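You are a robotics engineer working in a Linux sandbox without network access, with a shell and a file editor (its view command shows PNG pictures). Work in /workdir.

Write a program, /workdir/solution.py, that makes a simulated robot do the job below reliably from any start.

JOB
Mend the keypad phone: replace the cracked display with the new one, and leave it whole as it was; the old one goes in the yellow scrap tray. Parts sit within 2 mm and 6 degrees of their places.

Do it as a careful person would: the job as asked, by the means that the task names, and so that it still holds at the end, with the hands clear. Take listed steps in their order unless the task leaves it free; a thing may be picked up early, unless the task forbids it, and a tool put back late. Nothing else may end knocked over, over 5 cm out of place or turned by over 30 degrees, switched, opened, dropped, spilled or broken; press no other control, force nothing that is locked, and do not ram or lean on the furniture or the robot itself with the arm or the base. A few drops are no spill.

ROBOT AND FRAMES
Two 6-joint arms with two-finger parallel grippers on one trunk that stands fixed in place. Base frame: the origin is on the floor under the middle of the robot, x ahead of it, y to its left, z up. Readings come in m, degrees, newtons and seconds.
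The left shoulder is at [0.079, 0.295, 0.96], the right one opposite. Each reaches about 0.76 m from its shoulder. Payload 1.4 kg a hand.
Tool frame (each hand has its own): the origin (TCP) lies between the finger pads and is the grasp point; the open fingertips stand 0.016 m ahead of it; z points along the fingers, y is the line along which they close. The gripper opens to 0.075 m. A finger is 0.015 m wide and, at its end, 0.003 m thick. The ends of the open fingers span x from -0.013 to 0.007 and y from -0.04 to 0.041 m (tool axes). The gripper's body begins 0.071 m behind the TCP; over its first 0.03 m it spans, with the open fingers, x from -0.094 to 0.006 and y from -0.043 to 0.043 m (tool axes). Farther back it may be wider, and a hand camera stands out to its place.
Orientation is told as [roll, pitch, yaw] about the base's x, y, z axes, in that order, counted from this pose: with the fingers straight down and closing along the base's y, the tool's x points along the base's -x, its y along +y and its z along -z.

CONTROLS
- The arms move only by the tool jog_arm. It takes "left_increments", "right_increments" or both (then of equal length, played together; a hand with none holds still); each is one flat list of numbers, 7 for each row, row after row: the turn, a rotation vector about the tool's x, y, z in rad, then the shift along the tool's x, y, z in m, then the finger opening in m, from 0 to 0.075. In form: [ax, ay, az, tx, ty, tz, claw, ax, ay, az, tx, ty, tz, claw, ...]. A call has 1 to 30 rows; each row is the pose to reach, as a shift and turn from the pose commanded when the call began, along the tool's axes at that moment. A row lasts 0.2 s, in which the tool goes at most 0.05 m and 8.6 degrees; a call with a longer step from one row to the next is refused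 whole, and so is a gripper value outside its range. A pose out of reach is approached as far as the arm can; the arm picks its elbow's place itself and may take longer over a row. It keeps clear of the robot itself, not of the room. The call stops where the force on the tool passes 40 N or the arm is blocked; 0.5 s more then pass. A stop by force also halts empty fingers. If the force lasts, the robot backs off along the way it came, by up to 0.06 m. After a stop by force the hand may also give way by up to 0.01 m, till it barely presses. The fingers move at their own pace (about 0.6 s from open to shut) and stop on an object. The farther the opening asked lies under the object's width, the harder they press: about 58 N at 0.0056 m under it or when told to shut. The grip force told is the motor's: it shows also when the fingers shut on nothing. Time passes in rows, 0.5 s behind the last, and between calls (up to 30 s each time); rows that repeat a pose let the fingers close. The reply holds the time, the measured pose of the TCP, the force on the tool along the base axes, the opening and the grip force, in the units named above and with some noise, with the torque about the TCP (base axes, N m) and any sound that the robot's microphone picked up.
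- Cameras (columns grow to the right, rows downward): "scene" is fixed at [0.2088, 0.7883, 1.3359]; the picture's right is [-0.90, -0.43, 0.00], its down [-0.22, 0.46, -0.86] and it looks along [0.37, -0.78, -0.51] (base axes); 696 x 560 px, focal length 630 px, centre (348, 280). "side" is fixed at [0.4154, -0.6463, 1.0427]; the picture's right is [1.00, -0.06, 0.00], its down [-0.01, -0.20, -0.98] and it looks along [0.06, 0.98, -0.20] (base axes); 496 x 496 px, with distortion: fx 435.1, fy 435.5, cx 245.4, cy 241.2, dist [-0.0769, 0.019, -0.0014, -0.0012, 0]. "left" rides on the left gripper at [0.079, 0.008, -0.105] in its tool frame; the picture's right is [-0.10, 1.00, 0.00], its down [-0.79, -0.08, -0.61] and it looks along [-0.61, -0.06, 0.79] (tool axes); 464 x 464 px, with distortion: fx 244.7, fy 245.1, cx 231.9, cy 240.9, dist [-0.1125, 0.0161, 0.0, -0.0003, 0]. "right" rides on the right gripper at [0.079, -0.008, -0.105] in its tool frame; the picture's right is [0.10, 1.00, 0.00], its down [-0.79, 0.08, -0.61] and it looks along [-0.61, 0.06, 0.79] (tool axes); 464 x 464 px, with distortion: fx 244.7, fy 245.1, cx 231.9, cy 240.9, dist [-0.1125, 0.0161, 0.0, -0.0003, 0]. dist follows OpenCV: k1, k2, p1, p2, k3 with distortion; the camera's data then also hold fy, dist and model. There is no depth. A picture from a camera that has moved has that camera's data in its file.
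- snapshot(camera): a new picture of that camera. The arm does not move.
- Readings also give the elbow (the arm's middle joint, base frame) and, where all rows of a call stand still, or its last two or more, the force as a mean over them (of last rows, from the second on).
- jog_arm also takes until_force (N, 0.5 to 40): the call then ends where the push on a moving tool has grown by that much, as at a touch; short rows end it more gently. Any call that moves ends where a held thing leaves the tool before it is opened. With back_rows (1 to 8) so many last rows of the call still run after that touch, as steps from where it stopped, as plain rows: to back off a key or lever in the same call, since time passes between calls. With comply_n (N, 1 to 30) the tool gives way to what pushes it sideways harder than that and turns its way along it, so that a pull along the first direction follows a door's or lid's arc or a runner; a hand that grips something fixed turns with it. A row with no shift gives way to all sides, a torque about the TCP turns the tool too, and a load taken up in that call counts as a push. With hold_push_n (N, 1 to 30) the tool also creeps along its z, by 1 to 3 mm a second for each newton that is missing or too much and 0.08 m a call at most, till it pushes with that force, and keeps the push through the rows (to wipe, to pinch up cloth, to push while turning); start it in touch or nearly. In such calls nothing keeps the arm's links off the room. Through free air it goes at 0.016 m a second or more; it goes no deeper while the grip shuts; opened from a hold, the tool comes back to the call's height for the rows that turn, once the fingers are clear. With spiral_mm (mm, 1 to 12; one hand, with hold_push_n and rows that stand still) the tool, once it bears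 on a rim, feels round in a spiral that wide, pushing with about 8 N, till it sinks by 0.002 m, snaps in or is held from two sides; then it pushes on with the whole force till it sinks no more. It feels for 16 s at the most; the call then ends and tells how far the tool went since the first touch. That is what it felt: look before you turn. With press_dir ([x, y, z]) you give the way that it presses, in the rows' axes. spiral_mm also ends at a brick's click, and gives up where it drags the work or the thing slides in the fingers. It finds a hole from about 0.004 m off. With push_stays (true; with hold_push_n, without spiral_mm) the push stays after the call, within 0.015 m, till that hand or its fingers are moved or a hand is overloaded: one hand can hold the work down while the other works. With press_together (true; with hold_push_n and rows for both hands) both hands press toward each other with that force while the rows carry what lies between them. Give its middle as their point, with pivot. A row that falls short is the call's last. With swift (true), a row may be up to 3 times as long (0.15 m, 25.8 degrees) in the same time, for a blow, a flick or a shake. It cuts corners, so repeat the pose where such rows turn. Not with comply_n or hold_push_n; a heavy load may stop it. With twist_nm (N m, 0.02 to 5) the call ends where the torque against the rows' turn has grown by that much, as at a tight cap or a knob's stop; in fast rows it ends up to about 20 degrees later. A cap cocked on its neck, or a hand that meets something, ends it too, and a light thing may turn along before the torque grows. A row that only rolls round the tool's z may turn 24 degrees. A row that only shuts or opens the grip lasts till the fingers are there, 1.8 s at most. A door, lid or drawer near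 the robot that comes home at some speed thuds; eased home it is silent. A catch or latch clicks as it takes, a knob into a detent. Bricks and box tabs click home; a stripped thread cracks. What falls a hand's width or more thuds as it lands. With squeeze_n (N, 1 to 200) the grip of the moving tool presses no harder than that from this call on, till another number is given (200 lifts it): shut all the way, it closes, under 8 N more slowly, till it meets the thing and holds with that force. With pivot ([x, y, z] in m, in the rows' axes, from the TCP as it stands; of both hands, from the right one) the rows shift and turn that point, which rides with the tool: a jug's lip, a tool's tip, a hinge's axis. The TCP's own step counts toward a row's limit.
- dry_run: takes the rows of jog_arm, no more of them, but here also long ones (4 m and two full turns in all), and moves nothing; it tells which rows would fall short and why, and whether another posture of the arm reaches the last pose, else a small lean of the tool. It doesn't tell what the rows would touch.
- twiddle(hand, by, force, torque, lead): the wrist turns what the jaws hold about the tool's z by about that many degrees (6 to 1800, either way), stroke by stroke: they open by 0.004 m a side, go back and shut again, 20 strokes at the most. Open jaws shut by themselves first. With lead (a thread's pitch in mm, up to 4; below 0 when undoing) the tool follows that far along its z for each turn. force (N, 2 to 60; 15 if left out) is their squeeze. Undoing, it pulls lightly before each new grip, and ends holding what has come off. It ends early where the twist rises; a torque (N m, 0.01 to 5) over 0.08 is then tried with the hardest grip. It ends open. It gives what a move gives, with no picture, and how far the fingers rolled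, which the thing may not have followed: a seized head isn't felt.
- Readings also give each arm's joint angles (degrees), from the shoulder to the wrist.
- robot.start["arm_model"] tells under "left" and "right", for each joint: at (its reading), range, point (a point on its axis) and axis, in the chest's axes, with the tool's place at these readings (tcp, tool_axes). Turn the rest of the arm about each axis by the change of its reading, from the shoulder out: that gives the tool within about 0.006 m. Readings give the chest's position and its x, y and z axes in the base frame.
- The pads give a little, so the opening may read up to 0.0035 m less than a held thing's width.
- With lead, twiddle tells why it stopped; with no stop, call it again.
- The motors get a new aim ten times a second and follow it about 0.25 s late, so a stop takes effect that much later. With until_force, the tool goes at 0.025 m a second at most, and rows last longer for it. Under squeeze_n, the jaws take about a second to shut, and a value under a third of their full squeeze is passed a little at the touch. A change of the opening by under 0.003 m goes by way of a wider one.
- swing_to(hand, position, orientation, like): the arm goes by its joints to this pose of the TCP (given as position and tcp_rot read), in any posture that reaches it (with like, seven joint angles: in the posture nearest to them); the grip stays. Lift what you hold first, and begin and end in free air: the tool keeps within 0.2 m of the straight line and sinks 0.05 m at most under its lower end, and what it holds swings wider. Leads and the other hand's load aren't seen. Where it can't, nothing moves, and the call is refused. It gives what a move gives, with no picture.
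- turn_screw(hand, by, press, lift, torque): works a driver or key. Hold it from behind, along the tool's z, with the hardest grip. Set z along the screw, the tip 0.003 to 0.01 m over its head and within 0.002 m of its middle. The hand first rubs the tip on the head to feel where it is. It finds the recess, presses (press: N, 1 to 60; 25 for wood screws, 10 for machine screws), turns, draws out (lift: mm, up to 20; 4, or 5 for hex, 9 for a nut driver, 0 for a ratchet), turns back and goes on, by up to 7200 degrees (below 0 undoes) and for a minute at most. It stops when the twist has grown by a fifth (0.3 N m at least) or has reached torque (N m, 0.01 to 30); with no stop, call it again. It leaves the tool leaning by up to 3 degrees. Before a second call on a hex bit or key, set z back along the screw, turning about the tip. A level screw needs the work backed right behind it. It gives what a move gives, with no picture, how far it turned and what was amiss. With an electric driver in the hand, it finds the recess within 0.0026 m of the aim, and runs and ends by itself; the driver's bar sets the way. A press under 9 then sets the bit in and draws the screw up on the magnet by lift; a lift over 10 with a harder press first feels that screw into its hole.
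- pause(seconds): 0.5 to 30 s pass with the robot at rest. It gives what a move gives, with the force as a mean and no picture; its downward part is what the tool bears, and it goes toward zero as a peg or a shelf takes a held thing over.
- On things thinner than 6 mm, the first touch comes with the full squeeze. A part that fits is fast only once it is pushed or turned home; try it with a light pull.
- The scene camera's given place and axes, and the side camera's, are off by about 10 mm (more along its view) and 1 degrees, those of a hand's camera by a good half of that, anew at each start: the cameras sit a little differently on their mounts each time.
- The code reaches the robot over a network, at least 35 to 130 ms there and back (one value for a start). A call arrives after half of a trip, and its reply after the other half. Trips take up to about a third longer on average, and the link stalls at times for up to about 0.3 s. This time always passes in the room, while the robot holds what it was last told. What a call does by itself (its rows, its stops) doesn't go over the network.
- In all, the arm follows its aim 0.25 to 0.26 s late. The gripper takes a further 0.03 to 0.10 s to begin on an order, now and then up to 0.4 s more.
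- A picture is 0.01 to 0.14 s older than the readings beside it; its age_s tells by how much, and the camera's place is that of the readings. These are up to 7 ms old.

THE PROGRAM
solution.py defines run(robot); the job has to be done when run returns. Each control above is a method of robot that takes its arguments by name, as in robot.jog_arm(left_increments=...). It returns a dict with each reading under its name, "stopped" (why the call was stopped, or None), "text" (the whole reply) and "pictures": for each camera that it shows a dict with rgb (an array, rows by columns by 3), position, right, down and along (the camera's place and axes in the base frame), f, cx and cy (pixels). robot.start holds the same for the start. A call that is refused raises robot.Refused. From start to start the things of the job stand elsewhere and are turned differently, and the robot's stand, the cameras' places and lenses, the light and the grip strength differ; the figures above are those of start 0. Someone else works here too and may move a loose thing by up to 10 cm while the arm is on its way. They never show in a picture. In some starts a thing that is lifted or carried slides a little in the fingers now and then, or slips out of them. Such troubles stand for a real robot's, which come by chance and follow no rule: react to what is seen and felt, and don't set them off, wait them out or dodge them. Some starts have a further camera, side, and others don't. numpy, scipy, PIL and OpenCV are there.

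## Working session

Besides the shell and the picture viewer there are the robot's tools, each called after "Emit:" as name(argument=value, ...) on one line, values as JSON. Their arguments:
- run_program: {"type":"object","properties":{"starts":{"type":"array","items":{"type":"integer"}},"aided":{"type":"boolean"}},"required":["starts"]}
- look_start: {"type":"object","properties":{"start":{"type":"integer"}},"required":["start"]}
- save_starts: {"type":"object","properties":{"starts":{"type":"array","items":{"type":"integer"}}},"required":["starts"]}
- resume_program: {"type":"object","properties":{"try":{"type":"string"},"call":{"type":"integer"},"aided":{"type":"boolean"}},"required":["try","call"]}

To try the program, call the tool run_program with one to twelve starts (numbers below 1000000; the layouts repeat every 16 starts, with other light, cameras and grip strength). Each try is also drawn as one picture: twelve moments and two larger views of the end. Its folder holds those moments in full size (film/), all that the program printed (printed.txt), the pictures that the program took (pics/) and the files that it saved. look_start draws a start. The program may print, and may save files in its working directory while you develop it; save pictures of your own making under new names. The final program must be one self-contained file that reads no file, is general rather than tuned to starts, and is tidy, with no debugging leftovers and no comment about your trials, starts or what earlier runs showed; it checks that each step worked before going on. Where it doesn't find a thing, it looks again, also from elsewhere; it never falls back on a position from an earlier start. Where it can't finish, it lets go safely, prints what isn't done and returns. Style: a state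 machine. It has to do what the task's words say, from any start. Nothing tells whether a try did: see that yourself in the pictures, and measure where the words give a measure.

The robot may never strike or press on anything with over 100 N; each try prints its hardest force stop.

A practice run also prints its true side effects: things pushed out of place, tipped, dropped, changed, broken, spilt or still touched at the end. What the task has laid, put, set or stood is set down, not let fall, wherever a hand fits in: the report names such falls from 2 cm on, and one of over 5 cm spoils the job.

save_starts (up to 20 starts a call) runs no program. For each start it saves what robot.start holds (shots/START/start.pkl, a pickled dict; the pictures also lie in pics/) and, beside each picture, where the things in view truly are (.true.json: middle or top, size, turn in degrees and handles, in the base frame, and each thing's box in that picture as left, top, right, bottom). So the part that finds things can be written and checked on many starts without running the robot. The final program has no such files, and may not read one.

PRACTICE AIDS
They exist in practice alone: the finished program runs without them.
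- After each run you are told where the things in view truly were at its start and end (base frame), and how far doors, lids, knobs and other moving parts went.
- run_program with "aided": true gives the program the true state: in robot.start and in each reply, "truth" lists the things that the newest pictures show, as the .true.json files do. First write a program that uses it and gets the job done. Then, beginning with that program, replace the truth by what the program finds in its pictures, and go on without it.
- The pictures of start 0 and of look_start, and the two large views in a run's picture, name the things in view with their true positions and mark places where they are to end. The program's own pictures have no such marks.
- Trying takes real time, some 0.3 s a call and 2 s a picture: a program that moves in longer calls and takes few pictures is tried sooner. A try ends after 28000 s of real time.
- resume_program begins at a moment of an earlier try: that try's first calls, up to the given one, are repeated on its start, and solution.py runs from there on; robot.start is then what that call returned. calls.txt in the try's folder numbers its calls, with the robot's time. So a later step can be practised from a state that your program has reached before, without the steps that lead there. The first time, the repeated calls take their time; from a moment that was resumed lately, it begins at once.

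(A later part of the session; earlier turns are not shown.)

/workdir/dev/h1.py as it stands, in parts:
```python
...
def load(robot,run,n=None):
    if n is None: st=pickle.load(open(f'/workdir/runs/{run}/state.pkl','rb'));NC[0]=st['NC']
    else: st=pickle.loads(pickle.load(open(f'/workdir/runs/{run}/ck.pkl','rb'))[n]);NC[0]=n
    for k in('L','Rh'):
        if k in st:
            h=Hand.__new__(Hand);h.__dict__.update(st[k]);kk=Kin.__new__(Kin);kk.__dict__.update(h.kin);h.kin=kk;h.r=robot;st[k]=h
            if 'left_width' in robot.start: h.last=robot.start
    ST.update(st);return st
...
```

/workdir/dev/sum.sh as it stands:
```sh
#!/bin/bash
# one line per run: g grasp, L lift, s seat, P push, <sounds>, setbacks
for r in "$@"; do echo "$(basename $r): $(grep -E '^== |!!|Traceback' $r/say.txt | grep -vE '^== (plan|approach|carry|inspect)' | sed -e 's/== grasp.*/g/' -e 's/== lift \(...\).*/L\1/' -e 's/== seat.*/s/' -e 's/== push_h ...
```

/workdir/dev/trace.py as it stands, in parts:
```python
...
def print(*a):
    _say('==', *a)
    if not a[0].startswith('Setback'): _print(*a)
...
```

```bash
cd /workdir && sed -n 800,1130p dev/sol.py
```

```text
        if seen is not None:
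            part.put(self.hand, seen)

    def see_part(self, view, slack=LYING, reach=6, turn=4, heights=(0,), guess=None):
        """Find the part that is in turn. One that is fast in the phone is best told by the vice."""
        part = self.part
        guess = part.pose if guess is None else guess
        mask = view.without(other for other in self.placed_parts() if other is not part and not other.fast)
        seen = view.locate(part.shape, guess, slack, reach, turn, heights, mask, part.check)
        if seen is not None and not (part.fast and np.abs(apply(seen - part.pose, part.shape.corners)).max() < 4):
            part.put(self.nearest_fixture(seen), seen)
        return seen is not None

    def seat_error(self):
        return untwist(inv(self.vice.pose @ self.part.seat) @ self.part.pose)

    def grip_error(self):
        return (inv(self.part.pose) @ self.hand.pose - self.grip)[:3, 3]

    def arrived(self):
        """Whether the part lies where this step wants it; in the phone, its catch must have snapped and held."""
        fixture, place = self.steps[0].fixture, self.part.pose
        if fixture is self.vice:
            return self.link.catches > 0 and (np.abs(self.seat_error()) < (2, 2, 3.5, 4, 4, 4)).all()
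        inside = np.abs((inv(fixture.pose) @ place)[:2, 3]) < fixture.shape.size[:2] / 2 - 10
        return inside.all() and place[2, 3] < 22

    # ---- moving

    def clearance(self, frame):
        return HIGH if self.vice.pose is None or self.vice.distance(frame) < 45 else LOW

    def above(self, frame):
        return raised(frame, max(22, self.clearance(frame) - frame[2, 3]))

    def travel(self, goal):
        """Rise clear, then go to goal on a low way that passes over everything."""
        hand = self.hand
        lack = self.clearance(hand.pose) - hand.pose[2, 3]
        if lack > 6:
            hand.move(raised(hand.pose, lack))
        hand.follow([raised(p, max(0, self.clearance(p) - p[2, 3])) for p in line(hand.pose, goal, 22)])

    def withdraw(self):
        hand = self.hand
        if apart(hand.pose, hand.home) > 30:
            hand.move(raised(hand.pose, max(0, HIGH - hand.pose[2, 3])))
            self.travel(hand.home)

    def use(self, hand):
        if hand is not self.hand:
            self.withdraw()
            self.hand = hand

    def release(self):
        """Note that the hand no longer bears its part."""
        part, self.hand.holding = self.hand.holding, None
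        part.put(self.nearest_fixture(part.pose), part.pose)

    def let_go(self):
        """Open while the hand still pushes, since the least pull may undo a catch."""
        hand, part = self.hand, self.hand.holding
        self.release()
        hand.grip(part.parting)
        hand.relax()
        hand.move(self.above(hand.pose), 5)

    # ---- planning

    def tray_goals(self):
        """Poses just over the tray's floor that face a shoulder, nose up where the reach calls for it."""
        return [rigid(hand.bearing(self.tray.pose), self.tray.pose[:3, 3])
                @ pose(-12, 0, 6 + 18 * np.sin(np.radians(pitch)), 0, -pitch)
                for pitch, hand in product(range(0, 37, 4), self.hands)]

    def free_places(self):
        """Poses on the bare bench, among the things that stand on it, with room for the part and the fingers."""
        radius = self.part.shape.radius
        others = [part for part in self.placed_parts() if part is not self.part]
        front = min(apply(f.pose, f.shape.corners)[:, 0].min() for f in self.fixtures) + radius
        spots = [self.vice.pose @ pose(x, y) for x in range(-160, 21, 20) for y in range(-330, 331, 30)]
        spots = [spot for spot in spots if spot[0, 3] > front
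                 and self.nearest_fixture(spot).distance(spot) > radius + 20
                 and all(apart(spot, other.pose) > radius + 20 + other.shape.radius for other in others)]
        middle = (self.part.pose + self.steps[0].fixture.pose) / 2
        spots.sort(key=lambda spot: apart(spot, middle))
        return [spot @ pose(yaw=yaw) for yaw in (0, 50, -50) for spot in spots[:30]]

    def workable(self, hand, frame, margin):
        return hand.reaches(frame, margin) and hand.reaches(self.above(frame), margin)

    def fitting(self, choices, places, margin):
        """Those grips that work with the part at one of the places."""
        return (c for c in choices if any(self.workable(c.hand, place @ c.grip, margin) for place in places))

    def choose_way(self, margin):
        """The least tilted grip for the whole way, else the best one to a stopover, and that place."""
        goals, hands = self.steps[0].goals(), sorted(self.hands, key=lambda hand: hand is not self.hand)
        choices = [Choice(tilt, hand, self.part.grip(tilt, turn))
                   for tilt, hand, turn in product(TILTS, hands, (0, 180))]
        takes = list(self.fitting(choices, [self.part.pose], margin))
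        for choice in self.fitting(takes, goals, margin):
            return choice, None
        gives, ways = list(self.fitting(choices, goals, margin)), []
        for place in self.free_places():
            first, second = (next(self.fitting(some, [place], margin), None) for some in (takes, gives))
            if first and second:
                ways.append((first.tilt + second.tilt, first, place))
        return min(ways, key=lambda way: way[0])[1:] if ways else None

    def stop_at(self, place):
        fixture = None if place is None else self.nearest_fixture(place)
        self.stopover = fixture and (fixture, inv(fixture.pose) @ place)

    def goal(self):
        """Where the held part is to go, or None if this hand cannot bring it there."""
        goals = [self.stopover[0].pose @ self.stopover[1]] if self.stopover else self.steps[0].goals()
        return next((goal for margin in self.margins for goal in goals
                     if self.workable(self.hand, goal @ inv(self.part.offset), margin)), None)

    # ---- states

    def survey(self):
        pictures = self.link.robot.start['pictures']
        views = [hand.view(pictures[hand.side]) for hand in self.hands]
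        views.append(View(pictures['scene'], self.link.gains['scene']))
        for hand in self.hands:
            hand.anchor_aim()
        self.hand = self.hands[1]
        self.use(self.hands[0])
        missing = [f for f in self.fixtures if not any(self.spot(view, f) for view in views)]
        for view in self.wide_views() if missing else ():
            missing = [f for f in missing if not self.spot(view, f)]
            if not missing:
                break
        if missing:
            print('Not found:', ', '.join(f.name for f in missing))
            return self.finish
        self.vice.shape = VICE
        for part in (self.cover, self.frame, self.old):
            part.fasten(self.vice)
        square = pose(*self.spares.pose[:2, 3], 14, (yaw_of(self.spares.pose) + 45) % 90 - 45)
        self.new.put(self.spares, square)
        return self.plan

    def plan(self):
        self.tries += 1
        if self.tries > MOST_TRIES:
            return self.finish
        for rank, margin in enumerate(MARGINS):
            way = self.choose_way(margin)
            if way:
                (_, hand, self.grip), place = way
                self.margins = MARGINS[:rank + 2]
                self.stop_at(place)
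                self.use(hand)
                return self.approach
        print(f'No hand reaches the {self.part.name} and its place.')
        return self.finish

    def approach(self):
        hand, part = self.hand, self.part
        expected = part.pose
        hand.opening = part.opening
        self.travel(raised(self.above(expected @ self.grip), 8))
        if not self.see_part(self.look(widely=True)[0], LYING, 25, 10, (0, 5, -5)):
            return self.search
        moved = untwist(inv(expected) @ part.pose)
        if norm(moved[:3]) > 30 or norm(moved[3:]) > 12:
            return self.plan
        return self.grasp if self.workable(hand, part.pose @ self.grip, self.margins[-1]) else self.plan

    def grasp(self):
        hand, part = self.hand, self.part
        for height in (12, 1.5):
            hand.creep(part.pose @ raised(self.grip, height))
            if not self.see_part(self.look()[0]):
                return self.search
        if (np.abs(self.grip_error()) > (5, 3.5, 7)).any():
            return self.plan
        for _ in range(3):
            if self.grip_error()[2] > .5:
                hand.nudge(-self.grip_error()[2])
        hand.relax()
        hand.grip(part.width - 12, part.squeeze)
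        if (abs(hand.width - part.width) < 1 and self.see_part(self.look()[0], PINCHED)
                and part.least < part.depth + self.grip_error()[2] < part.most):
            return self.lift
        hand.grip(part.opening)
        return self.plan

    def lift(self):
        """Draw the part straight up, out of its catches if it has any."""
        hand, part = self.hand, self.part
        start, stride = hand.pose, 2 if part.fast else 3
        part.put(hand, part.pose)
        hand.holding = part
        hand.move(raised(start, 24), stride)
        for _ in range(4):
            if hand.pose[2, 3] > start[2, 3] + 10:
                return self.carry
            hand.nudge(10)
        self.let_go()
        return self.plan

    def carry(self):
        hand, part, fixture = self.hand, self.part, self.steps[0].fixture
        for _ in range(4):
            goal = self.goal()
            if goal is None:
                break
            self.travel(self.above(goal @ inv(part.offset)))
            view, found = self.look(widely=True)
            if self.stopover:
                return self.set_down
            if found is not fixture:
                if not (self.spot(view, fixture) or any(self.spot(v, fixture) for v in self.wide_views())):
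                    break
            elif self.goal() is not None and apart(self.goal(), part.pose) < 20:
                return self.seat if fixture is self.vice else self.set_down
        self.tries += 1
        self.stop_at(next((place for margin in self.margins for place in self.free_places()
                           if self.workable(hand, place @ inv(part.offset), margin)), None))
        return self.carry if self.stopover and self.tries < MOST_TRIES else self.finish

    def set_down(self):
        hand, part, fixture = self.hand, self.part, self.steps[0].fixture
        for height in (12, 0):
            goal = self.goal()
            if goal is None:
                raise Setback(f'the place for the {part.name} is out of reach')
            hand.creep(raised(goal, height) @ inv(part.offset))
            if height and self.look()[1] is not fixture and not self.stopover:
                raise Setback(f'the {fixture.name} is not where it was')
        hand.touch_down()
        self.let_go()
        return self.inspect

    def seat(self):
        """Bring the part just over its seat, square and centred."""
        hand, part = self.hand, self.part
        lead = np.zeros(2)
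        for _ in range(5):
            hand.creep(self.vice.pose @ part.seat @ pose(*lead, part.clear) @ inv(part.offset))
            found = self.look()[1]
            error = self.seat_error()
            if found is self.vice and norm(error[:2]) < 1.4 and abs(error[5]) < 1.5:
                return self.push_home
            lead = np.clip(lead - .4 * error[:2], -2, 2)
            hand.move(raised(hand.pose, part.clear + 16 - error[2]), 4)
        raise Setback(f'the {part.name} does not line up with its seat')

    def push_home(self):
        """Push until the catch snaps. Where it does not, the fingertips may be in the way: grip anew."""
        hand, part = self.hand, self.part
        if self.seat_error()[2] > 5:
            hand.creep(self.vice.pose @ part.seat @ inv(part.offset))
        for force in PUSHES:
            hand.press(force, 2)
            if self.link.catches > 0 or self.seat_error()[2] > 3:
                break
        if force > PUSHES[0]:
            hand.press(PUSHES[0])
        if self.link.catches <= 0:
            self.look()
            if (np.abs(self.seat_error()) > (1.7, 1.7, 5, 5, 5, 2)).any():
                raise Setback(f'the {part.name} catches on its way down')
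        self.let_go()
        return self.inspect

    def inspect(self):
        """Look at the part that was let go, and take it up again unless it is where it belongs."""
        view, _ = self.look(widely=True)
        if not (self.see_part(view, LYING, 20, 15, (0, -5)) or self.see_part(view, FALLEN, 40, 30, (0, -8))):
            return self.search
        return self.advance if self.arrived() else self.plan

    def advance(self):
        if self.steps[0].fixture is self.vice:
            self.part.fasten(self.vice)
        self.steps.pop(0)
        self.tries, self.link.catches, self.stopover = 0, 0, None
        return self.plan if self.steps else self.finish

    def recover(self):
        """After a setback: go on if the part is still held, else look where it is."""
        if not self.part.base:
            return self.survey
        if self.hand.holding and self.hand.still_holds():
            return self.carry
        if self.hand.holding:
            self.release()
        return self.search

    def search(self):
        """Look for the part from higher up, round the place where it was last, then through the fixed cameras."""
        part = self.part
        last = pose(*part.pose[:2, 3], 0, yaw_of(part.pose))
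        for x, y in ((0, 0), (0, 90), (0, -90), (-90, 0), (80, 0)):
            centre = pose(x, y) @ last
            outlooks = [pose(centre[0, 3] - back, centre[1, 3], 90, 0, -tilt)
                        for back, tilt in ((0, 0), (20, 10), (40, 20), (80, 25), (140, 25))]
            choice = next(((h, o) for o in outlooks for h in (self.hand, *self.hands) if h.reaches(o)), None)
            if choice:
                self.use(choice[0])
                self.travel(choice[1])
                self.hand.grip(75)
                if self.see_part(self.look(widely=True)[0], FALLEN, 120, 180, LEVELS, centre):
                    return self.settle
        self.withdraw()
        if any(self.see_part(view, FALLEN, 300, 180, LEVELS, last) for view in self.fixed_views()):
            return self.settle
        print(f'The {part.name} is not to be found.')
        return self.finish

    def settle(self):
        """Go on with a part that is found again; it may have fallen right where it was to go."""
        return self.advance if self.arrived() else self.plan

    def finish(self):
        """Put down what is still held and take the hand away."""
        if self.hand.holding:
            self.hand.touch_down()
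            self.let_go()
        self.withdraw()
        return None


def run(robot):
    Job(robot).run()
```

```bash
cd /workdir && dev/sum.sh runs/027*; cat dev/say.sh
```

```text
027_start10:  g Lcov <pop> d | g Ldis <pop> d | g Lcra <pop> d | g g g g g g g g g g END {Not done: the new display is not put in its place on the phone.} {Not done: the display frame is not put in its place on the phone.} {Not done: the cover is not put in its place on the phone.} 
027_start4:  g Lcov <pop> d | g Ldis <pop> d | g Lcra <pop> d | g g g Lnew s P <snap> | g Ldis s P <snap> | g Lcov s P <snap> | END 
027_start5:  g Lcov <pop> d | g Ldis <pop> d | g <pop> Lcra d g Lcra d g Lcra d | g g g g Lnew s P <snap> | g Ldis s P <snap> | g g g Lcov s P <snap> | END 
027_start6:  g Lcov <pop> d | g {LOST} SEARCH g Ldis <pop> d | g <pop> Lcra d | g Lnew s P <snap> | g Ldis s P <snap> | g Lcov s P <snap> | END 
027_start7:  g Lcov <pop> d | g Ldis <pop> d | g <pop> Lcra d | g g Lnew s P <snap> | g Ldis s P <snap> | g Lcov s P <snap> | END 
027_start8:  g Lcov <pop> d | g g g g g g g g g g END {Not done: the display frame is not put in its place on the ribbed mat.} {Not done: the cracked display is not put in its place on the scrap tray.} {Not done: the new display is not put in its place on the phone.} {Not done: the display frame is not put in its place on the phone.} {Not done: the cover is not put in its place on the phone.} 
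#!/bin/bash
# say.sh RUN from to
awk -v a=$2 -v b=$3 '/^[0-9]+ /{n=$1} /^ +[0-9]+ [A-Z]/{n=$1} n>=a && n<=b' /workdir/runs/$1/say.txt | sed -e 's/grip \[.*rise/rise/' -e 's/  */ /g' -e 's/\[ /[/g' -e 's/ \]/]/g' | cut -c1-150
```

```bash
cd /workdir && dev/say.sh 027_start8 22 62; echo; grep -n "hand in part" runs/027_start8/say.txt | cut -c1-200 | tail -30
```

```text
22 l set_down.creep t 37.9 [468.2 549.3 14.4 -0.1 -8.1 -12.9] err [-1.7 -0.9 -0.3] lag [0.3 0.8 5.9] F [-4.1, -3.6, 3.2] w 47.1 el 74
23 l touch_down.press t 39.5 [467.4 549.7 13.2 -0.2 -8. -12.8] lag [10.6 8.2 15.5] F [-2.0, -1.5, 4.7] w 47.1 el 74
24 l let_go.grip t 40.9 [468.1 549.6 14.8 -0.1 -8. -12.9] lag [11.3 8. 17.1] F [-2.7, -0.9, 1.6] w 66.2 el 74
25 l relax.press t 42.9 [465.7 547.7 8.7 1.3 -9.1 -13.3] lag [-3.5 -2.7 -7.8] F [1.9, 1.4, -1.2] w 66.2 el 79
26 l let_go.move t 45.2 [462.7 546. 44.5 3.1 -10.7 -13.6] err [-2.5 -2.3 -3.5] lag [-4.7 -2.7 -9.7] F [-0.8, -0.5, -1.6] w 66.2 el 82
== inspect cover
 27 RIBBED_MAT reach 35 OK 96/106 x1 d [1.2 -1.3 2.2 0.3 -0.5 -0.4] 0.0
 27 COVER reach 20 OK 142/142 x1 d [0.7 0.8 0.6 0.4 0.4 0.1] 0.0
 hand in part [-5. -3.6 32.4 2.8 -11.1 -0.4] rise -7.5 lean [0.9 5.4 0.1]
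== advance cover
== plan display frame
== approach display frame
28 l approach.travel t 50.0 [405.8 188.9 58.5 1.6 -2.1 0.3] err [-3.2 -3.3 -12.5] lag [-1.4 -0.9 -10.4] F [-3.0, 1.1, 1.2] w 52.8 el 102
 29 VICE reach 35 OK 133/134 x1 d [-1.2 0.9 -5.5 0.8 0.6 -0.1] 0.0
 29 FRAME reach 25 OK 179/182 x1 d [0.1 -0.1 -0.7 -0.1 -0.3 -0.] 0.0
 hand in part [15.2 -3.5 29.1 0.8 -2.8 -0.2] rise -1.8 lean [0.3 4.5 0.]
== grasp display frame
30 l grasp.creep t 52.9 [405.3 191.2 37.2 1.8 -2. 0.2] err [-3.1 -0.9 -12.8] lag [-1.9 -1.2 -10.5] F [-2.4, 0.6, 1.3] w 52.8 el 104
 31 VICE reach 8 OK 118/120 x1 d [0.5 1.5 -0.4 0.3 -0.1 0.3] 0.0
 31 FRAME reach 6 OK 178/182 x1 d [0. 0.1 -0.4 -0. -0.2 0.] 0.0
 hand in part [14.3 -2.1 2.5 1.5 -2. -0.6] rise -1.4 lean [0. 4.5 -0.]
32 l grasp.creep t 55.1 [407.1 192.8 26.5 1.7 -2. 0.5] err [-1.7 -0.7 -13.] lag [-0.5 -1. -10.7] F [-3.9, 1.3, 0.1] w 52.8 el 104
 33 VICE reach 8 OK 96/99 x1 d [0. -0.4 -0. -0.5 0.1 -0.1] 0.0
 33 FRAME reach 6 OK 173/182 x1 d [0. -0.3 -0.3 0.5 -0.3 0.1] 0.0
 hand in part [16.3 -0.5 -8.6 2.1 -2.2 -0.3] rise -1.3 lean [0.5 4.5 0.]
== plan display frame
== approach display frame
34 l travel.move t 57.3 [403.3 192.6 49.1 3.7 -4. 0.2] err [-3.9 -0.1 -13.9] lag [-5.9 0.4 -18.8] F [1.8, -0.4, -1.7] w 52.8 el 105
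35 l approach.travel t 58.3 [406.6 192. 59.5 1.8 -2.3 0.7] err [-2.4 -1.3 -11.5] lag [-1.4 -2.1 -9.4] F [-4.2, 0.8, 0.0] w 52.8 el 102
 36 VICE reach 35 OK 136/141 x1 d [0. 1. 0.3 0.4 -0.3 0.1] 0.0
 36 FRAME reach 25 OK 181/182 x1 d [0.1 0.1 -0.6 -0.1 0.2 -0.] 0.0
 hand in part [16. -1.8 23.8 1.4 -2. -0.2] rise -1.7 lean [0. 4.8 -0.]
== grasp display frame
37 l grasp.creep t 60.5 [405.8 194.1 37.9 1.8 -2. 0.6] err [-2.8 0.2 -12.1] lag [-1.7 -0.1 -9.9] F [-6.1, 1.1, 0.6] w 52.8 el 104
 38 VICE reach 8 OK 100/103 x1 d [0.4 -0.3 -0.3 -0.2 0.4 0.] 0.0
 38 FRAME reach 6 OK 176/182 x1 d [0.1 -0.1 -0.5 0. -0.4 -0.] 0.0
 hand in part [14.7 0.3 3.1 2. -2.4 -0.2] rise -1.4 lean [0.4 4.5 0.]
39 l grasp.creep t 62.7 [407.1 194.1 26.6 1.8 -2.5 0.6] err [-2.1 0.4 -12.9] lag [-0.9 0. -10.6] F [-2.6, 0.2, 1.2] w 52.8 el 104
 40 VICE reach 8 OK 96/98 x1 d [-0.4 -0.3 0.2 0. 0.1 -0.] 0.0
 40 FRAME reach 6 OK 173/182 x1 d [-0. -0.1 -0.3 0.1 -0.4 -0.] 0.0
 hand in part [15.9 0.7 -8.7 1.7 -2.6 -0.2] rise -1.6 lean [0.4 4.4 0.]
== plan display frame
== approach display frame
41 l travel.move t 64.9 [401.6 193.4 49.1 3. -4.3 -0.1] err [-5.3 -0.7 -13.9] lag [-7.3 -0.2 -18.9] F [0.0, 0.3, -2.4] w 52.8 el 106
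42 l approach.travel t 65.9 [405.6 192.3 58.3 1.8 -2.3 0.3] err [-3.4 -1.1 -12.7] lag [-2.4 -2. -10.6] F [-5.6, 1.0, 0.4] w 52.8 el 102
 43 VICE reach 35 OK 132/136 x1 d [0.4 0.6 0.1 0.2 -0.5 0.] 0.0
 43 FRAME reach 25 OK 180/182 x1 d [0.3 0.1 -0.9 -0.2 -0. -0.] 0.0
 hand in part [14.8 -1.6 22.8 1.6 -1.8 -0.5] rise -1.8 lean [0. 4.8 -0.]
== grasp display frame
44 l grasp.creep t 68.2 [405.2 193.2 37.5 1.8 -2.2 0.4] err [-3.6 -0.7 -12.5] lag [-2.4 -1.1 -10.3] F [-3.3, 0.2, 1.0] w 52.8 el 104
 45 VICE reach 8 OK 102/105 x1 d [-0. -0.3 -0.2 -0. 0.3 -0.] 0.0
 45 FRAME reach 6 OK 177/182 x1 d [0.1 0. -0.5 -0.1 -0.3 0.] 0.0
 hand in part [13.9 -0.4 2.8 1.8 -2.5 -0.5] rise -1.6 lean [0.2 4.5 0.]
46 l grasp.creep t 70.4 [406.8 193.2 26.6 1.8 -2.1 0.5] err [-2.2 -0.4 -12.9] lag [-0.9 -0.8 -10.6] F [-2.8, -0.1, 1.4] w 52.8 el 104
 47 VICE reach 8 OK 95/100 x1 d [0. -0.1 -0.1 -0.1 -0. 0.] 0.0
 47 FRAME reach 6 OK 174/182 x1 d [0. -0. -0.4 0.2 -0.3 0.] 0.0
 hand in part [15.7 -0.4 -8.2 1.9 -2.2 -0.3] rise -1.5 lean [0.2 4.6 0.]
== plan display frame
== approach display frame
48 l travel.move t 72.6 [402.1 193.3 49.5 3.5 -3.9 0.] err [-4.5 0.2 -13.5] lag [-6.6 0.7 -18.4] F [-1.5, 2.0, -1.3] w 52.8 el 106
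49 l approach.travel t 73.6 [407.4 193.6 59.5 1.6 -2.3 0.6] err [-1.5 0. -11.5] lag [-0.6 -0.8 -9.4] F [-2.8, 1.0, -1.1] w 52.8 el 102
 50 VICE reach 35 OK 138/140 x1 d [-0. 0.7 0.1 0.1 -0.3 0.] 0.1
 50 FRAME reach 25 OK 179/182 x1 d [0.2 0. -0.8 -0.1 0. -0.] 0.1
 hand in part [16.6 -0.4 24.1 1.5 -2.1 -0.2] rise -1.7 lean [0.1 4.8 -0.]
== grasp display frame
51 l grasp.creep t 75.8 [405.2 194. 37.9 1.6 -2.1 0.6] err [-3.4 -0.1 -12.1] lag [-2.2 -0.4 -9.8] F [-2.5, -0.2, 0.0] w 52.8 el 104
 52 VICE reach 8 OK 96/102 x1 d [-0.2 -1.2 -0.1 0.1 0.3 -0.1] 0.0
 52 FRAME reach 6 OK 176/182 x1 d [0. 0. -0.4 -0. -0.3 -0.] 0.0
 hand in part [14.3 1.2 3. 1.6 -2.5 -0.1] rise -1.5 lean [0.1 4.5 -0.]
53 l grasp.creep t 78.0 [407.2 193.5 26.4 1.9 -2.5 0.6] err [-1.4 0.7 -13.1] lag [-0.2 0.3 -10.8] F [-5.3, 1.0, 1.4] w 52.8 el 104
 54 VICE reach 8 OK 106/110 x1 d [0. 0.2 0.1 -0. -0.1 0.1] 0.0
 54 FRAME reach 6 OK 170/182 x1 d [0.1 0.1 -0.5 0. -0.2 -0.] 0.0
 hand in part [16.1 0.1 -8.8 1.9 -2.5 -0.2] rise -1.6 lean [0.1 4.5 -0.]
== plan display frame
== approach display frame
55 l travel.move t 80.2 [402.2 193. 49.1 3.5 -4.2 0.] err [-4.6 -0.2 -13.9] lag [-6.6 0.4 -18.9] F [1.6, 0.0, -1.5] w 52.8 el 106
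56 l approach.travel t 81.3 [406.6 192.5 60.3 1.5 -2.8 0.5] err [-2.1 -0.6 -10.7] lag [-1.1 -1.4 -8.5] F [-4.9, 1.3, 0.3] w 52.8 el 103
 57 VICE reach 35 OK 137/141 x1 d [-1.2 1.1 0. -0.1 -0. 0.1] 0.0
 57 FRAME reach 25 OK 181/182 x1 d [0.2 0.1 -0.6 0.1 0.3 0.] 0.0
 hand in part [15.6 -1. 24.7 1.6 -2.4 -0.3] rise -1.6 lean [0.2 4.6 0.]
== grasp display frame
58 l grasp.creep t 83.5 [403.9 193.9 37.6 1.8 -2.3 0.6] err [-3.5 -0.4 -12.4] lag [-2.3 -0.8 -10.1] F [-3.3, 0.9, 0.3] w 52.8 el 105
 59 VICE reach 8 OK 101/103 x1 d [1.5 -0.6 0.1 0.1 -0.1 -0.] 0.1
 59 FRAME reach 6 OK 177/182 x1 d [0.1 0.1 -0.5 0. -0.2 -0.] 0.0
 hand in part [12.9 0.6 2.4 1.6 -2.2 -0.3] rise -1.7 lean [0. 4.6 -0.]
60 l grasp.creep t 85.7 [407. 194.1 26.9 1.8 -2.3 0.6] err [-1.8 0.5 -12.6] lag [-0.6 0.2 -10.4] F [-3.5, -0.1, 0.7] w 52.8 el 104
 61 VICE reach 8 OK 91/99 x1 d [-0.2 -0.4 -0.1 -0.1 0.1 -0.] 0.0
 61 FRAME reach 6 OK 172/182 x1 d [0. -0. -0.4 0. -0.2 0.] 0.0
 hand in part [16.2 0.8 -8. 1.9 -2.4 -0.2] rise -1.6 lean [0.2 4.5 0.]
== plan display frame
== approach display frame
62 l travel.move t 87.7 [401.8 193.9 48.1 3.5 -4.1 0.] err [-5.1 -0.1 -14.9] lag [-7.1 0.5 -19.9] F [-0.9, 0.6, -1.8] w 52.8 el 106

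66:      hand in part [15.2 -3.5 29.1  0.8 -2.8 -0.2] grip [18.  0.  3.  0.  0.  0.] rise -1.8 lean [0.3 4.5 0. ]
71:      hand in part [14.3 -2.1  2.5  1.5 -2.  -0.6] grip [18.  0.  3.  0.  0.  0.] rise -1.4 lean [ 0.   4.5 -0. ]
75:      hand in part [16.3 -0.5 -8.6  2.1 -2.2 -0.3] grip [18.  0.  3.  0.  0.  0.] rise -1.3 lean [0.5 4.5 0. ]
82:      hand in part [16.  -1.8 23.8  1.4 -2.  -0.2] grip [18.  0.  3.  0.  0.  0.] rise -1.7 lean [ 0.   4.8 -0. ]
87:      hand in part [14.7  0.3  3.1  2.  -2.4 -0.2] grip [18.  0.  3.  0.  0.  0.] rise -1.4 lean [0.4 4.5 0. ]
91:      hand in part [15.9  0.7 -8.7  1.7 -2.6 -0.2] grip [18.  0.  3.  0.  0.  0.] rise -1.6 lean [0.4 4.4 0. ]
98:      hand in part [14.8 -1.6 22.8  1.6 -1.8 -0.5] grip [18.  0.  3.  0.  0.  0.] rise -1.8 lean [ 0.   4.8 -0. ]
103:      hand in part [13.9 -0.4  2.8  1.8 -2.5 -0.5] grip [18.  0.  3.  0.  0.  0.] rise -1.6 lean [0.2 4.5 0. ]
107:      hand in part [15.7 -0.4 -8.2  1.9 -2.2 -0.3] grip [18.  0.  3.  0.  0.  0.] rise -1.5 lean [0.2 4.6 0. ]
114:      hand in part [16.6 -0.4 24.1  1.5 -2.1 -0.2] grip [18.  0.  3.  0.  0.  0.] rise -1.7 lean [ 0.1  4.8 -0. ]
119:      hand in part [14.3  1.2  3.   1.6 -2.5 -0.1] grip [18.  0.  3.  0.  0.  0.] rise -1.5 lean [ 0.1  4.5 -0. ]
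123:      hand in part [16.1  0.1 -8.8  1.9 -2.5 -0.2] grip [18.  0.  3.  0.  0.  0.] rise -1.6 lean [ 0.1  4.5 -0. ]
130:      hand in part [15.6 -1.  24.7  1.6 -2.4 -0.3] grip [18.  0.  3.  0.  0.  0.] rise -1.6 lean [0.2 4.6 0. ]
135:      hand in part [12.9  0.6  2.4  1.6 -2.2 -0.3] grip [18.  0.  3.  0.  0.  0.] rise -1.7 lean [ 0.   4.6 -0. ]
139:      hand in part [16.2  0.8 -8.   1.9 -2.4 -0.2] grip [18.  0.  3.  0.  0.  0.] rise -1.6 lean [0.2 4.5 0. ]
146:      hand in part [15.5 -1.6 23.4  1.6 -1.9 -0.4] grip [18.  0.  3.  0.  0.  0.] rise -2.0 lean [ 0.   4.9 -0. ]
151:      hand in part [14.4 -0.7  2.6  2.  -2.6 -0.3] grip [18.  0.  3.  0.  0.  0.] rise -1.8 lean [0.3 4.5 0. ]
155:      hand in part [16.1 -0.3 -8.4  1.8 -2.6 -0.4] grip [18.  0.  3.  0.  0.  0.] rise -1.5 lean [0.1 4.4 0. ]
162:      hand in part [16.3 -0.4 23.7  1.4 -2.2 -0.4] grip [18.  0.  3.  0.  0.  0.] rise -2.0 lean [-0.   4.8 -0. ]
167:      hand in part [13.8  0.6  2.5  1.9 -2.4 -0.1] grip [18.  0.  3.  0.  0.  0.] rise -1.5 lean [ 0.1  4.5 -0. ]
171:      hand in part [15.7 -0.9 -8.4  1.8 -2.2 -0.4] grip [18.  0.  3.  0.  0.  0.] rise -1.4 lean [0.1 4.4 0. ]
178:      hand in part [16.4 -1.2 24.2  1.5 -2.2 -0.2] grip [18.  0.  3.  0.  0.  0.] rise -1.7 lean [ 0.1  4.8 -0. ]
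183:      hand in part [15.  -0.2  2.8  1.8 -2.6 -0.1] grip [18.  0.  3.  0.  0.  0.] rise -1.5 lean [0.2 4.4 0. ]
187:      hand in part [15.6 -1.2 -9.   1.8 -2.1 -0.4] grip [18.  0.  3.  0.  0.  0.] rise -1.5 lean [0.2 4.4 0. ]
194:      hand in part [15.8 -0.9 23.5  1.2 -2.1 -0.1] grip [18.  0.  3.  0.  0.  0.] rise -1.9 lean [-0.1  4.7 -0. ]
199:      hand in part [14.9  0.8  3.2  1.8 -2.5 -0.1] grip [18.  0.  3.  0.  0.  0.] rise -1.4 lean [ 0.   4.4 -0. ]
203:      hand in part [15.7 -0.8 -8.4  1.8 -2.1 -0.4] grip [18.  0.  3.  0.  0.  0.] rise -1.6 lean [ 0.1  4.5 -0. ]
210:      hand in part [15.6 -2.  23.   1.8 -2.1 -0.2] grip [18.  0.  3.  0.  0.  0.] rise -2.0 lean [ 0.   4.9 -0. ]
215:      hand in part [14.7 -0.4  2.3  1.9 -2.1 -0.1] grip [18.  0.  3.  0.  0.  0.] rise -1.8 lean [ 0.   4.6 -0. ]
219:      hand in part [16.1  0.6 -8.4  2.1 -2.3 -0.1] grip [18.  0.  3.  0.  0.  0.] rise -1.7 lean [0.3 4.7 0. ]
```

```bash
cd /workdir && cat > dev/sag.py <<'E'
import sys,pickle,numpy as np
np.set_printoptions(precision=2,suppress=True,linewidth=200)
for r in sys.argv[1:]:
    L=pickle.load(open(r+'/log.pkl','rb'))
    for side in('left','right'):
        for who in ('travel','grasp.creep','seat.creep','set_down.creep'):
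            E=[m['q']-m['qg'] for m in L if m['kind']=='move' and m['side']==side and m['who'].endswith(who) and m['qg'] is not None]
            if len(E)>1: print(r[-12:],side[0],who.ljust(15),len(E),np.median(E,0),np.std(E,0))
E
python3 dev/sag.py runs/027* runs/026*; dev/say.sh 027_start8 1 21
```

```text
/027_start10 l travel          20 [  0.24  -4.63  12.11 -12.03   0.42   0.07] [1.56 2.74 6.47 6.3  1.33 1.45]
/027_start10 l grasp.creep     26 [  0.45  -3.9   10.48 -11.92   0.94   0.16] [0.21 1.7  4.52 5.03 0.45 0.14]
/027_start10 l set_down.creep  6 [ 0.06  0.08 -0.23  0.26  0.06 -0.1 ] [0.1  0.29 0.4  0.37 0.11 0.12]
s/027_start4 l travel          18 [-0.03 -0.15  0.26 -0.14 -0.05 -0.11] [0.1  0.33 0.57 0.48 0.12 0.15]
s/027_start4 l grasp.creep     16 [ 0.01 -0.29  0.31 -0.15  0.02  0.03] [0.09 0.36 0.49 0.44 0.17 0.17]
s/027_start4 l seat.creep      5 [-0.04 -0.35  0.42 -0.18 -0.08 -0.14] [0.1  0.24 0.25 0.26 0.1  0.11]
s/027_start4 l set_down.creep  6 [-0.06 -0.17  0.24  0.14 -0.   -0.01] [0.07 0.2  0.2  0.26 0.11 0.13]
s/027_start4 r travel          3 [ 0.02  0.02 -0.33  0.17 -0.13  0.1 ] [0.08 0.24 0.41 0.22 0.33 0.19]
s/027_start5 l travel          22 [ 0.04 -0.27  0.48 -0.11  0.01 -0.  ] [0.23 0.39 0.75 0.54 0.15 0.2 ]
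s/027_start5 l grasp.creep     24 [ 0.05 -0.1   0.13 -0.04  0.01  0.03] [0.07 0.22 0.41 0.34 0.09 0.15]
s/027_start5 l seat.creep      6 [-0.06 -0.22  0.17 -0.02  0.07  0.02] [0.07 0.15 0.11 0.23 0.06 0.07]
s/027_start5 l set_down.creep  8 [ 0.03 -0.29  0.27  0.14  0.08  0.06] [0.1  0.25 0.36 0.29 0.1  0.13]
s/027_start5 r travel          5 [ 0.03  0.26 -0.15  0.61  0.01  0.06] [0.06 0.4  0.48 0.41 0.19 0.15]
s/027_start5 r grasp.creep     2 [-0.11 -0.12  0.1  -0.19 -0.02  0.05] [0.08 0.01 0.14 0.23 0.02 0.02]
s/027_start5 r set_down.creep  2 [-0.14  0.08 -0.22  0.27 -0.14  0.06] [0.04 0.1  0.24 0.11 0.07 0.01]
s/027_start6 l travel          15 [-0.04 -0.03  0.23  0.1  -0.07  0.01] [0.2  0.21 0.35 0.3  0.17 0.17]
s/027_start6 l grasp.creep     14 [ 0.04 -0.14 -0.01 -0.14 -0.    0.01] [0.08 0.18 0.23 0.27 0.11 0.11]
s/027_start6 l seat.creep      3 [ 0.07  0.03  0.04  0.02 -0.01  0.02] [0.05 0.1  0.21 0.23 0.13 0.09]
s/027_start6 l set_down.creep  6 [-0.09  0.07 -0.07  0.05 -0.07 -0.08] [0.13 0.07 0.27 0.24 0.1  0.13]
s/027_start7 l travel          15 [ 0.03 -0.1   0.16  0.    0.02  0.16] [0.11 0.3  0.32 0.37 0.19 0.2 ]
s/027_start7 l grasp.creep     14 [ 0.04 -0.06  0.09 -0.13  0.06  0.08] [0.09 0.2  0.18 0.13 0.11 0.15]
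s/027_start7 l seat.creep      9 [0.1  0.07 0.05 0.21 0.1  0.02] [0.1  0.19 0.17 0.31 0.09 0.07]
s/027_start7 l set_down.creep  6 [ 0.03  0.    0.05 -0.07 -0.01  0.05] [0.09 0.19 0.2  0.2  0.08 0.08]
s/027_start8 l travel          14 [ 1.22 -0.77  4.11 -5.13  2.24  0.99] [0.6  1.14 1.98 2.14 0.95 0.55]
s/027_start8 l grasp.creep     22 [ 1.23 -0.28  3.67 -4.91  2.46  0.97] [0.38 0.22 1.12 1.48 0.68 0.29]
s/027_start8 l set_down.creep  2 [-0.04  0.03 -0.01  0.2  -0.01 -0.02] [0.04 0.03 0.04 0.17 0.04 0.  ]
s/026_start0 l travel          16 [-0.01 -0.03  0.2  -0.04 -0.02 -0.06] [0.13 0.31 0.44 0.31 0.09 0.22]
s/026_start0 l grasp.creep     14 [ 0.01 -0.14  0.11 -0.17  0.01  0.01] [0.09 0.23 0.41 0.41 0.12 0.09]
s/026_start0 l seat.creep      4 [-0.02  0.09  0.11 -0.1   0.04 -0.03] [0.05 0.21 0.34 0.3  0.12 0.05]
s/026_start0 l set_down.creep  6 [-0.02 -0.12 -0.06 -0.   -0.02  0.02] [0.03 0.2  0.37 0.19 0.1  0.04]
/026_start13 l travel          10 [ 0.11 -0.12  0.32 -0.05  0.02  0.08] [0.15 0.24 0.36 0.4  0.19 0.21]
/026_start13 l grasp.creep     8 [ 0.02 -0.01  0.21 -0.22 -0.04 -0.08] [0.07 0.31 0.38 0.28 0.13 0.06]
/026_start13 l seat.creep      5 [ 0.12  0.    0.13 -0.06  0.18  0.14] [0.05 0.14 0.24 0.18 0.1  0.06]
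/026_start13 l set_down.creep  4 [-0.14 -0.1   0.34 -0.23 -0.1  -0.06] [0.04 0.17 0.26 0.22 0.08 0.06]
/026_start13 r travel          7 [0.06 0.01 0.06 0.12 0.06 0.2 ] [0.11 0.14 0.28 0.44 0.2  0.22]
/026_start13 r grasp.creep     4 [-0.    0.09 -0.26  0.2  -0.09  0.13] [0.1  0.22 0.38 0.23 0.14 0.15]
/026_start13 r seat.creep      3 [-0.03  0.27 -0.39  0.   -0.09 -0.11] [0.07 0.3  0.15 0.38 0.08 0.1 ]
/026_start13 r set_down.creep  2 [-0.1  -0.02  0.16 -0.29 -0.25  0.16] [0.04 0.19 0.08 0.04 0.01 0.06]
s/026_start2 l travel          23 [ 0.06  0.07 -0.04 -0.01  0.06  0.05] [0.12 0.37 0.51 0.45 0.18 0.19]
s/026_start2 l grasp.creep     20 [ 0.05 -0.01  0.1  -0.03  0.03  0.06] [0.08 0.24 0.29 0.23 0.13 0.17]
s/026_start2 l seat.creep      9 [ 0.01  0.02  0.23 -0.19  0.03 -0.01] [0.09 0.2  0.33 0.29 0.06 0.11]
s/026_start2 l set_down.creep  6 [ 0.06  0.11 -0.04  0.02  0.01  0.19] [0.1  0.23 0.23 0.11 0.13 0.17]
s/026_start4 l travel          22 [-0.06  0.2   0.11 -0.08 -0.05 -0.05] [0.11 0.43 0.53 0.4  0.16 0.15]
s/026_start4 l grasp.creep     10 [-0.03 -0.16  0.02 -0.14 -0.01 -0.09] [0.08 0.44 0.72 0.48 0.13 0.1 ]
s/026_start4 l seat.creep      18 [ 0.01 -0.19  0.19 -0.1   0.01  0.01] [0.08 0.29 0.44 0.53 0.21 0.12]
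s/026_start4 l set_down.creep  5 [-0.09  0.05 -0.15  0.11 -0.07 -0.17] [0.1  0.14 0.26 0.29 0.16 0.1 ]
s/026_start4 r travel          8 [-0.1   0.13  0.01  0.28 -0.13  0.19] [0.1  0.22 0.27 0.27 0.31 0.12]
s/026_start4 r grasp.creep     2 [-0.19  0.19 -0.08  0.2  -0.3   0.25] [0.   0.06 0.18 0.13 0.04 0.07]
s/026_start4 r set_down.creep  2 [-0.16 -0.17  0.23 -0.19 -0.02  0.17] [0.12 0.07 0.57 0.27 0.07 0.04]
s/026_start5 l travel          10 [-0.03 -0.16  0.54 -0.06 -0.04 -0.13] [0.15 0.37 0.74 0.46 0.09 0.2 ]
s/026_start5 l grasp.creep     6 [ 0.05 -0.33  0.28 -0.3   0.05  0.03] [0.05 0.19 0.44 0.34 0.1  0.07]
s/026_start5 l set_down.creep  6 [-0.07 -0.11  0.02 -0.03  0.03 -0.01] [0.03 0.32 0.49 0.25 0.1  0.06]
s/026_start5 r travel          10 [-0.08  0.01 -0.    0.23  0.1  -0.08] [0.18 0.2  0.22 0.31 0.19 0.18]
s/026_start9 l travel          18 [-0.    0.16  0.08 -0.05 -0.02 -0.  ] [0.17 0.27 0.55 0.51 0.18 0.25]
s/026_start9 l grasp.creep     16 [ 0.04 -0.14  0.14 -0.15  0.01  0.02] [0.09 0.14 0.23 0.19 0.11 0.12]
s/026_start9 l seat.creep      7 [-0.04  0.04 -0.12 -0.05 -0.02  0.08] [0.08 0.22 0.36 0.33 0.1  0.13]
s/026_start9 l set_down.creep  6 [-0.19 -0.15  0.41 -0.27  0.01 -0.01] [0.12 0.1  0.18 0.25 0.14 0.17]
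s/026_start9 r travel          4 [-0.05 -0.08  0.24 -0.16  0.13 -0.02] [0.17 0.52 0.84 0.33 0.15 0.07]
s/026_start9 r grasp.creep     2 [ 0.05 -0.37  0.68 -0.48  0.06  0.04] [0.09 0.01 0.08 0.06 0.   0.02]
s/026_start9 r set_down.creep  2 [-0.04  0.15 -0.1   0.16  0.15  0.09] [0.06 0.08 0.25 0.19 0.13 0.03]
1 swing [291.2 266.5 969.] [-0.6 -0.5 0.] -> [291.3 266.5 969.] [-0.6, -0.5, 0.0] 3.9
2 swing [272.8 -21.4 969.2] [-0. -0.4 0.2] -> [272.8 -21.5 969.2] [0.0, -0.4, 0.1] 4.7
3 r withdraw.move t 5.5 [272.9 -21.5 214.2 0. -0.4 0.1] err [0. 0. 0.] lag [-0. -0. -0.] F [0.2, 1.2, 1.1] w 75.0 el 78
4 r withdraw.travel t 9.0 [268.8 -320.4 198.8 -0.1 0.2 -0.] err [-1.2 -0.4 -1.2] lag [-0.9 0.6 2.4] F [-1.0, 0.1, -0.2] w 75.0 el 114
 4 CLOSED_PHONE reach 50.566787519082126 OK 232/273 x4 d [-1.6 0.5 8.7 -0.2 -3.5 0.5] 0.4
 4 RIBBED_MAT reach 72.40338389882064 OK 152/160 x4 d [23.4 -30.5 4.1 2.1 -3.1 -12.5] 0.3
 4 SPARES_MAT reach 29.449108645254444 OK 88/88 x4 d [-1.6 1.7 6.4 3.1 -1.7 -64.1] 0.2
 4 TRAY reach 36.19478553604096 FAIL 9/38 uneven x4 d [-3.6 40.1 -0.8 0. -0.2 28.5] 0.2
 4 TRAY reach 36.19478553604096 OK 99/99 x4 d [-12.8 -1.2 4.9 1.2 3.4 -5.2] 0.2
== plan cover
== approach cover
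5 l approach.travel t 13.6 [412.4 192.8 70.7 -0.2 -7.9 0.4] err [1.7 -0.7 -0.3] lag [-0.6 0.6 2.2] F [-5.6, 1.8, 0.5] w 65.8 el 101
 6 VICE reach 35 OK 123/129 x4 d [-14.7 -2.8 0.8 -1.4 -4.1 0.1] 0.4
 6 COVER reach 25 OK 137/142 x1 d [-0.1 0. -0.4 0.5 -0.3 0.] 0.1
 hand in part [21.4 0.3 35.8 1.2 -3.9 -0.3] rise -2.1 lean [0.2 4.3 0.]
== grasp cover
7 l grasp.creep t 17.9 [391. 192.7 49.3 0.2 -7.8 0.6] err [-0.1 0.4 -0.8] lag [-1.1 0.7 -3.] F [4.6, -1.1, -1.4] w 65.8 el 114
 8 VICE reach 8 OK 120/123 x1 d [-0.5 -0.3 1.7 -0.1 -0.2 0.] 0.0
 8 COVER reach 6 OK 140/142 x1 d [-0.2 0. -0.4 0.4 -0.3 0.1] 0.0
 hand in part [-0.3 1. 14.6 0.2 -7.6 0.1] rise -3.8 lean [0.2 4.5 0.]
9 l grasp.creep t 20.1 [390.3 192.2 40.3 0.1 -8.1 0.6] err [-0.1 0.2 0.7] lag [2.3 -0.5 5.3] F [-0.5, 0.3, 2.3] w 65.8 el 116
 10 VICE reach 8 OK 116/118 x1 d [0.2 0.1 -0.7 -0.1 0.1 0.] 0.0
 10 COVER reach 6 OK 137/142 x1 d [-0.3 0. -0.3 0.6 -0.3 0.1] 0.0
 hand in part [-0.6 0.1 7.8 0.2 -8.2 0.] rise -3.1 lean [0.3 4.5 0.]
11 l grasp.nudge t 21.3 [390.5 191.9 37.6 0.3 -8.1 0.6] lag [2.5 -0.9 4.5] F [1.2, 1.2, 2.2] w 65.8 el 116
12 l relax.press t 22.3 [390. 191.9 37.8 0.3 -8. 0.6] lag [-1.4 0.4 -0.8] F [0.2, 0.6, -0.5] w 65.8 el 116
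13 l grasp.grip t 23.9 [391.9 192. 37.9 0.3 -8.4 0.6] lag [0.4 0.5 -0.6] F [0.5, 0.2, -0.2] w 47.1 el 116
 14 VICE reach 8 OK 101/101 x1 d [0.3 -0.1 0.3 0.1 -0. 0.1] 0.0
 14 COVER reach 6 OK 125/128 x1 d [-0.3 -0. -0.2 0.2 -0.4 0.1] 0.0
 hand in part [0.9 0.1 4.4 0.1 -8.4 -0.1] rise -3.4 lean [0.2 4.5 0.]
== lift cover
 !! 15 jog_arm ['heard: pop'] None
15 l lift.move t 27.1 [390.3 193.1 59. 0.3 -8.1 0.6] err [-1.5 1.1 -2.3] lag [-3.7 1.7 -7.] F [0.3, 0.3, -1.5] w 47.1 el 114
== carry cover
16 l carry.travel t 31.2 [489.9 540.3 47.7 0.2 -8.5 -12.7] err [-1.2 0.6 -0.3] lag [0.7 0.7 3.3] F [-7.1, -4.0, 0.3] w 47.1 el 65
 17 COVER reach 15 OK 127/127 x1 d [-0.6 0.1 0.1 0. -0.1 0.] 0.0
 held [1.5 -0. 4.2 0.1 -8.3 -0.1]
 17 RIBBED_MAT reach 35 OK 99/107 x4 d [-22.4 4.3 1.8 -0.2 -0.7 -0.6] 0.2
18 l carry.travel t 32.4 [467.6 547.9 41.9 -0.4 -7.6 -13.1] err [-3. -1.3 -6.1] lag [-4.2 -2.2 -9.4] F [3.7, 1.7, -1.9] w 47.1 el 72
 19 COVER reach 15 OK 127/127 x1 d [-0. -0. 0. -0. 0. -0.] 0.0
 held [1.5 0. 4.2 0.1 -8.3 -0.]
 19 RIBBED_MAT reach 35 OK 94/99 x1 d [-0.3 1. 0.7 0.1 -0.1 0.1] 0.0
== set_down cover
20 l set_down.creep t 35.3 [470.4 549.6 26.5 0.1 -8.3 -13.] err [-0. 0.1 -0.2] lag [2. 1.2 6.] F [-0.4, 0.2, 1.2] w 47.1 el 73
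 21 COVER reach 15 OK 128/128 x1 d [0. -0. 0. -0.1 0. -0.] 0.0
 held [1.4 0. 4.2 0.2 -8.4 -0.]
 21 RIBBED_MAT reach 8 OK 72/84 x1 d [-0.4 0.1 -1. -0.1 0.2 0.] 0.0
```

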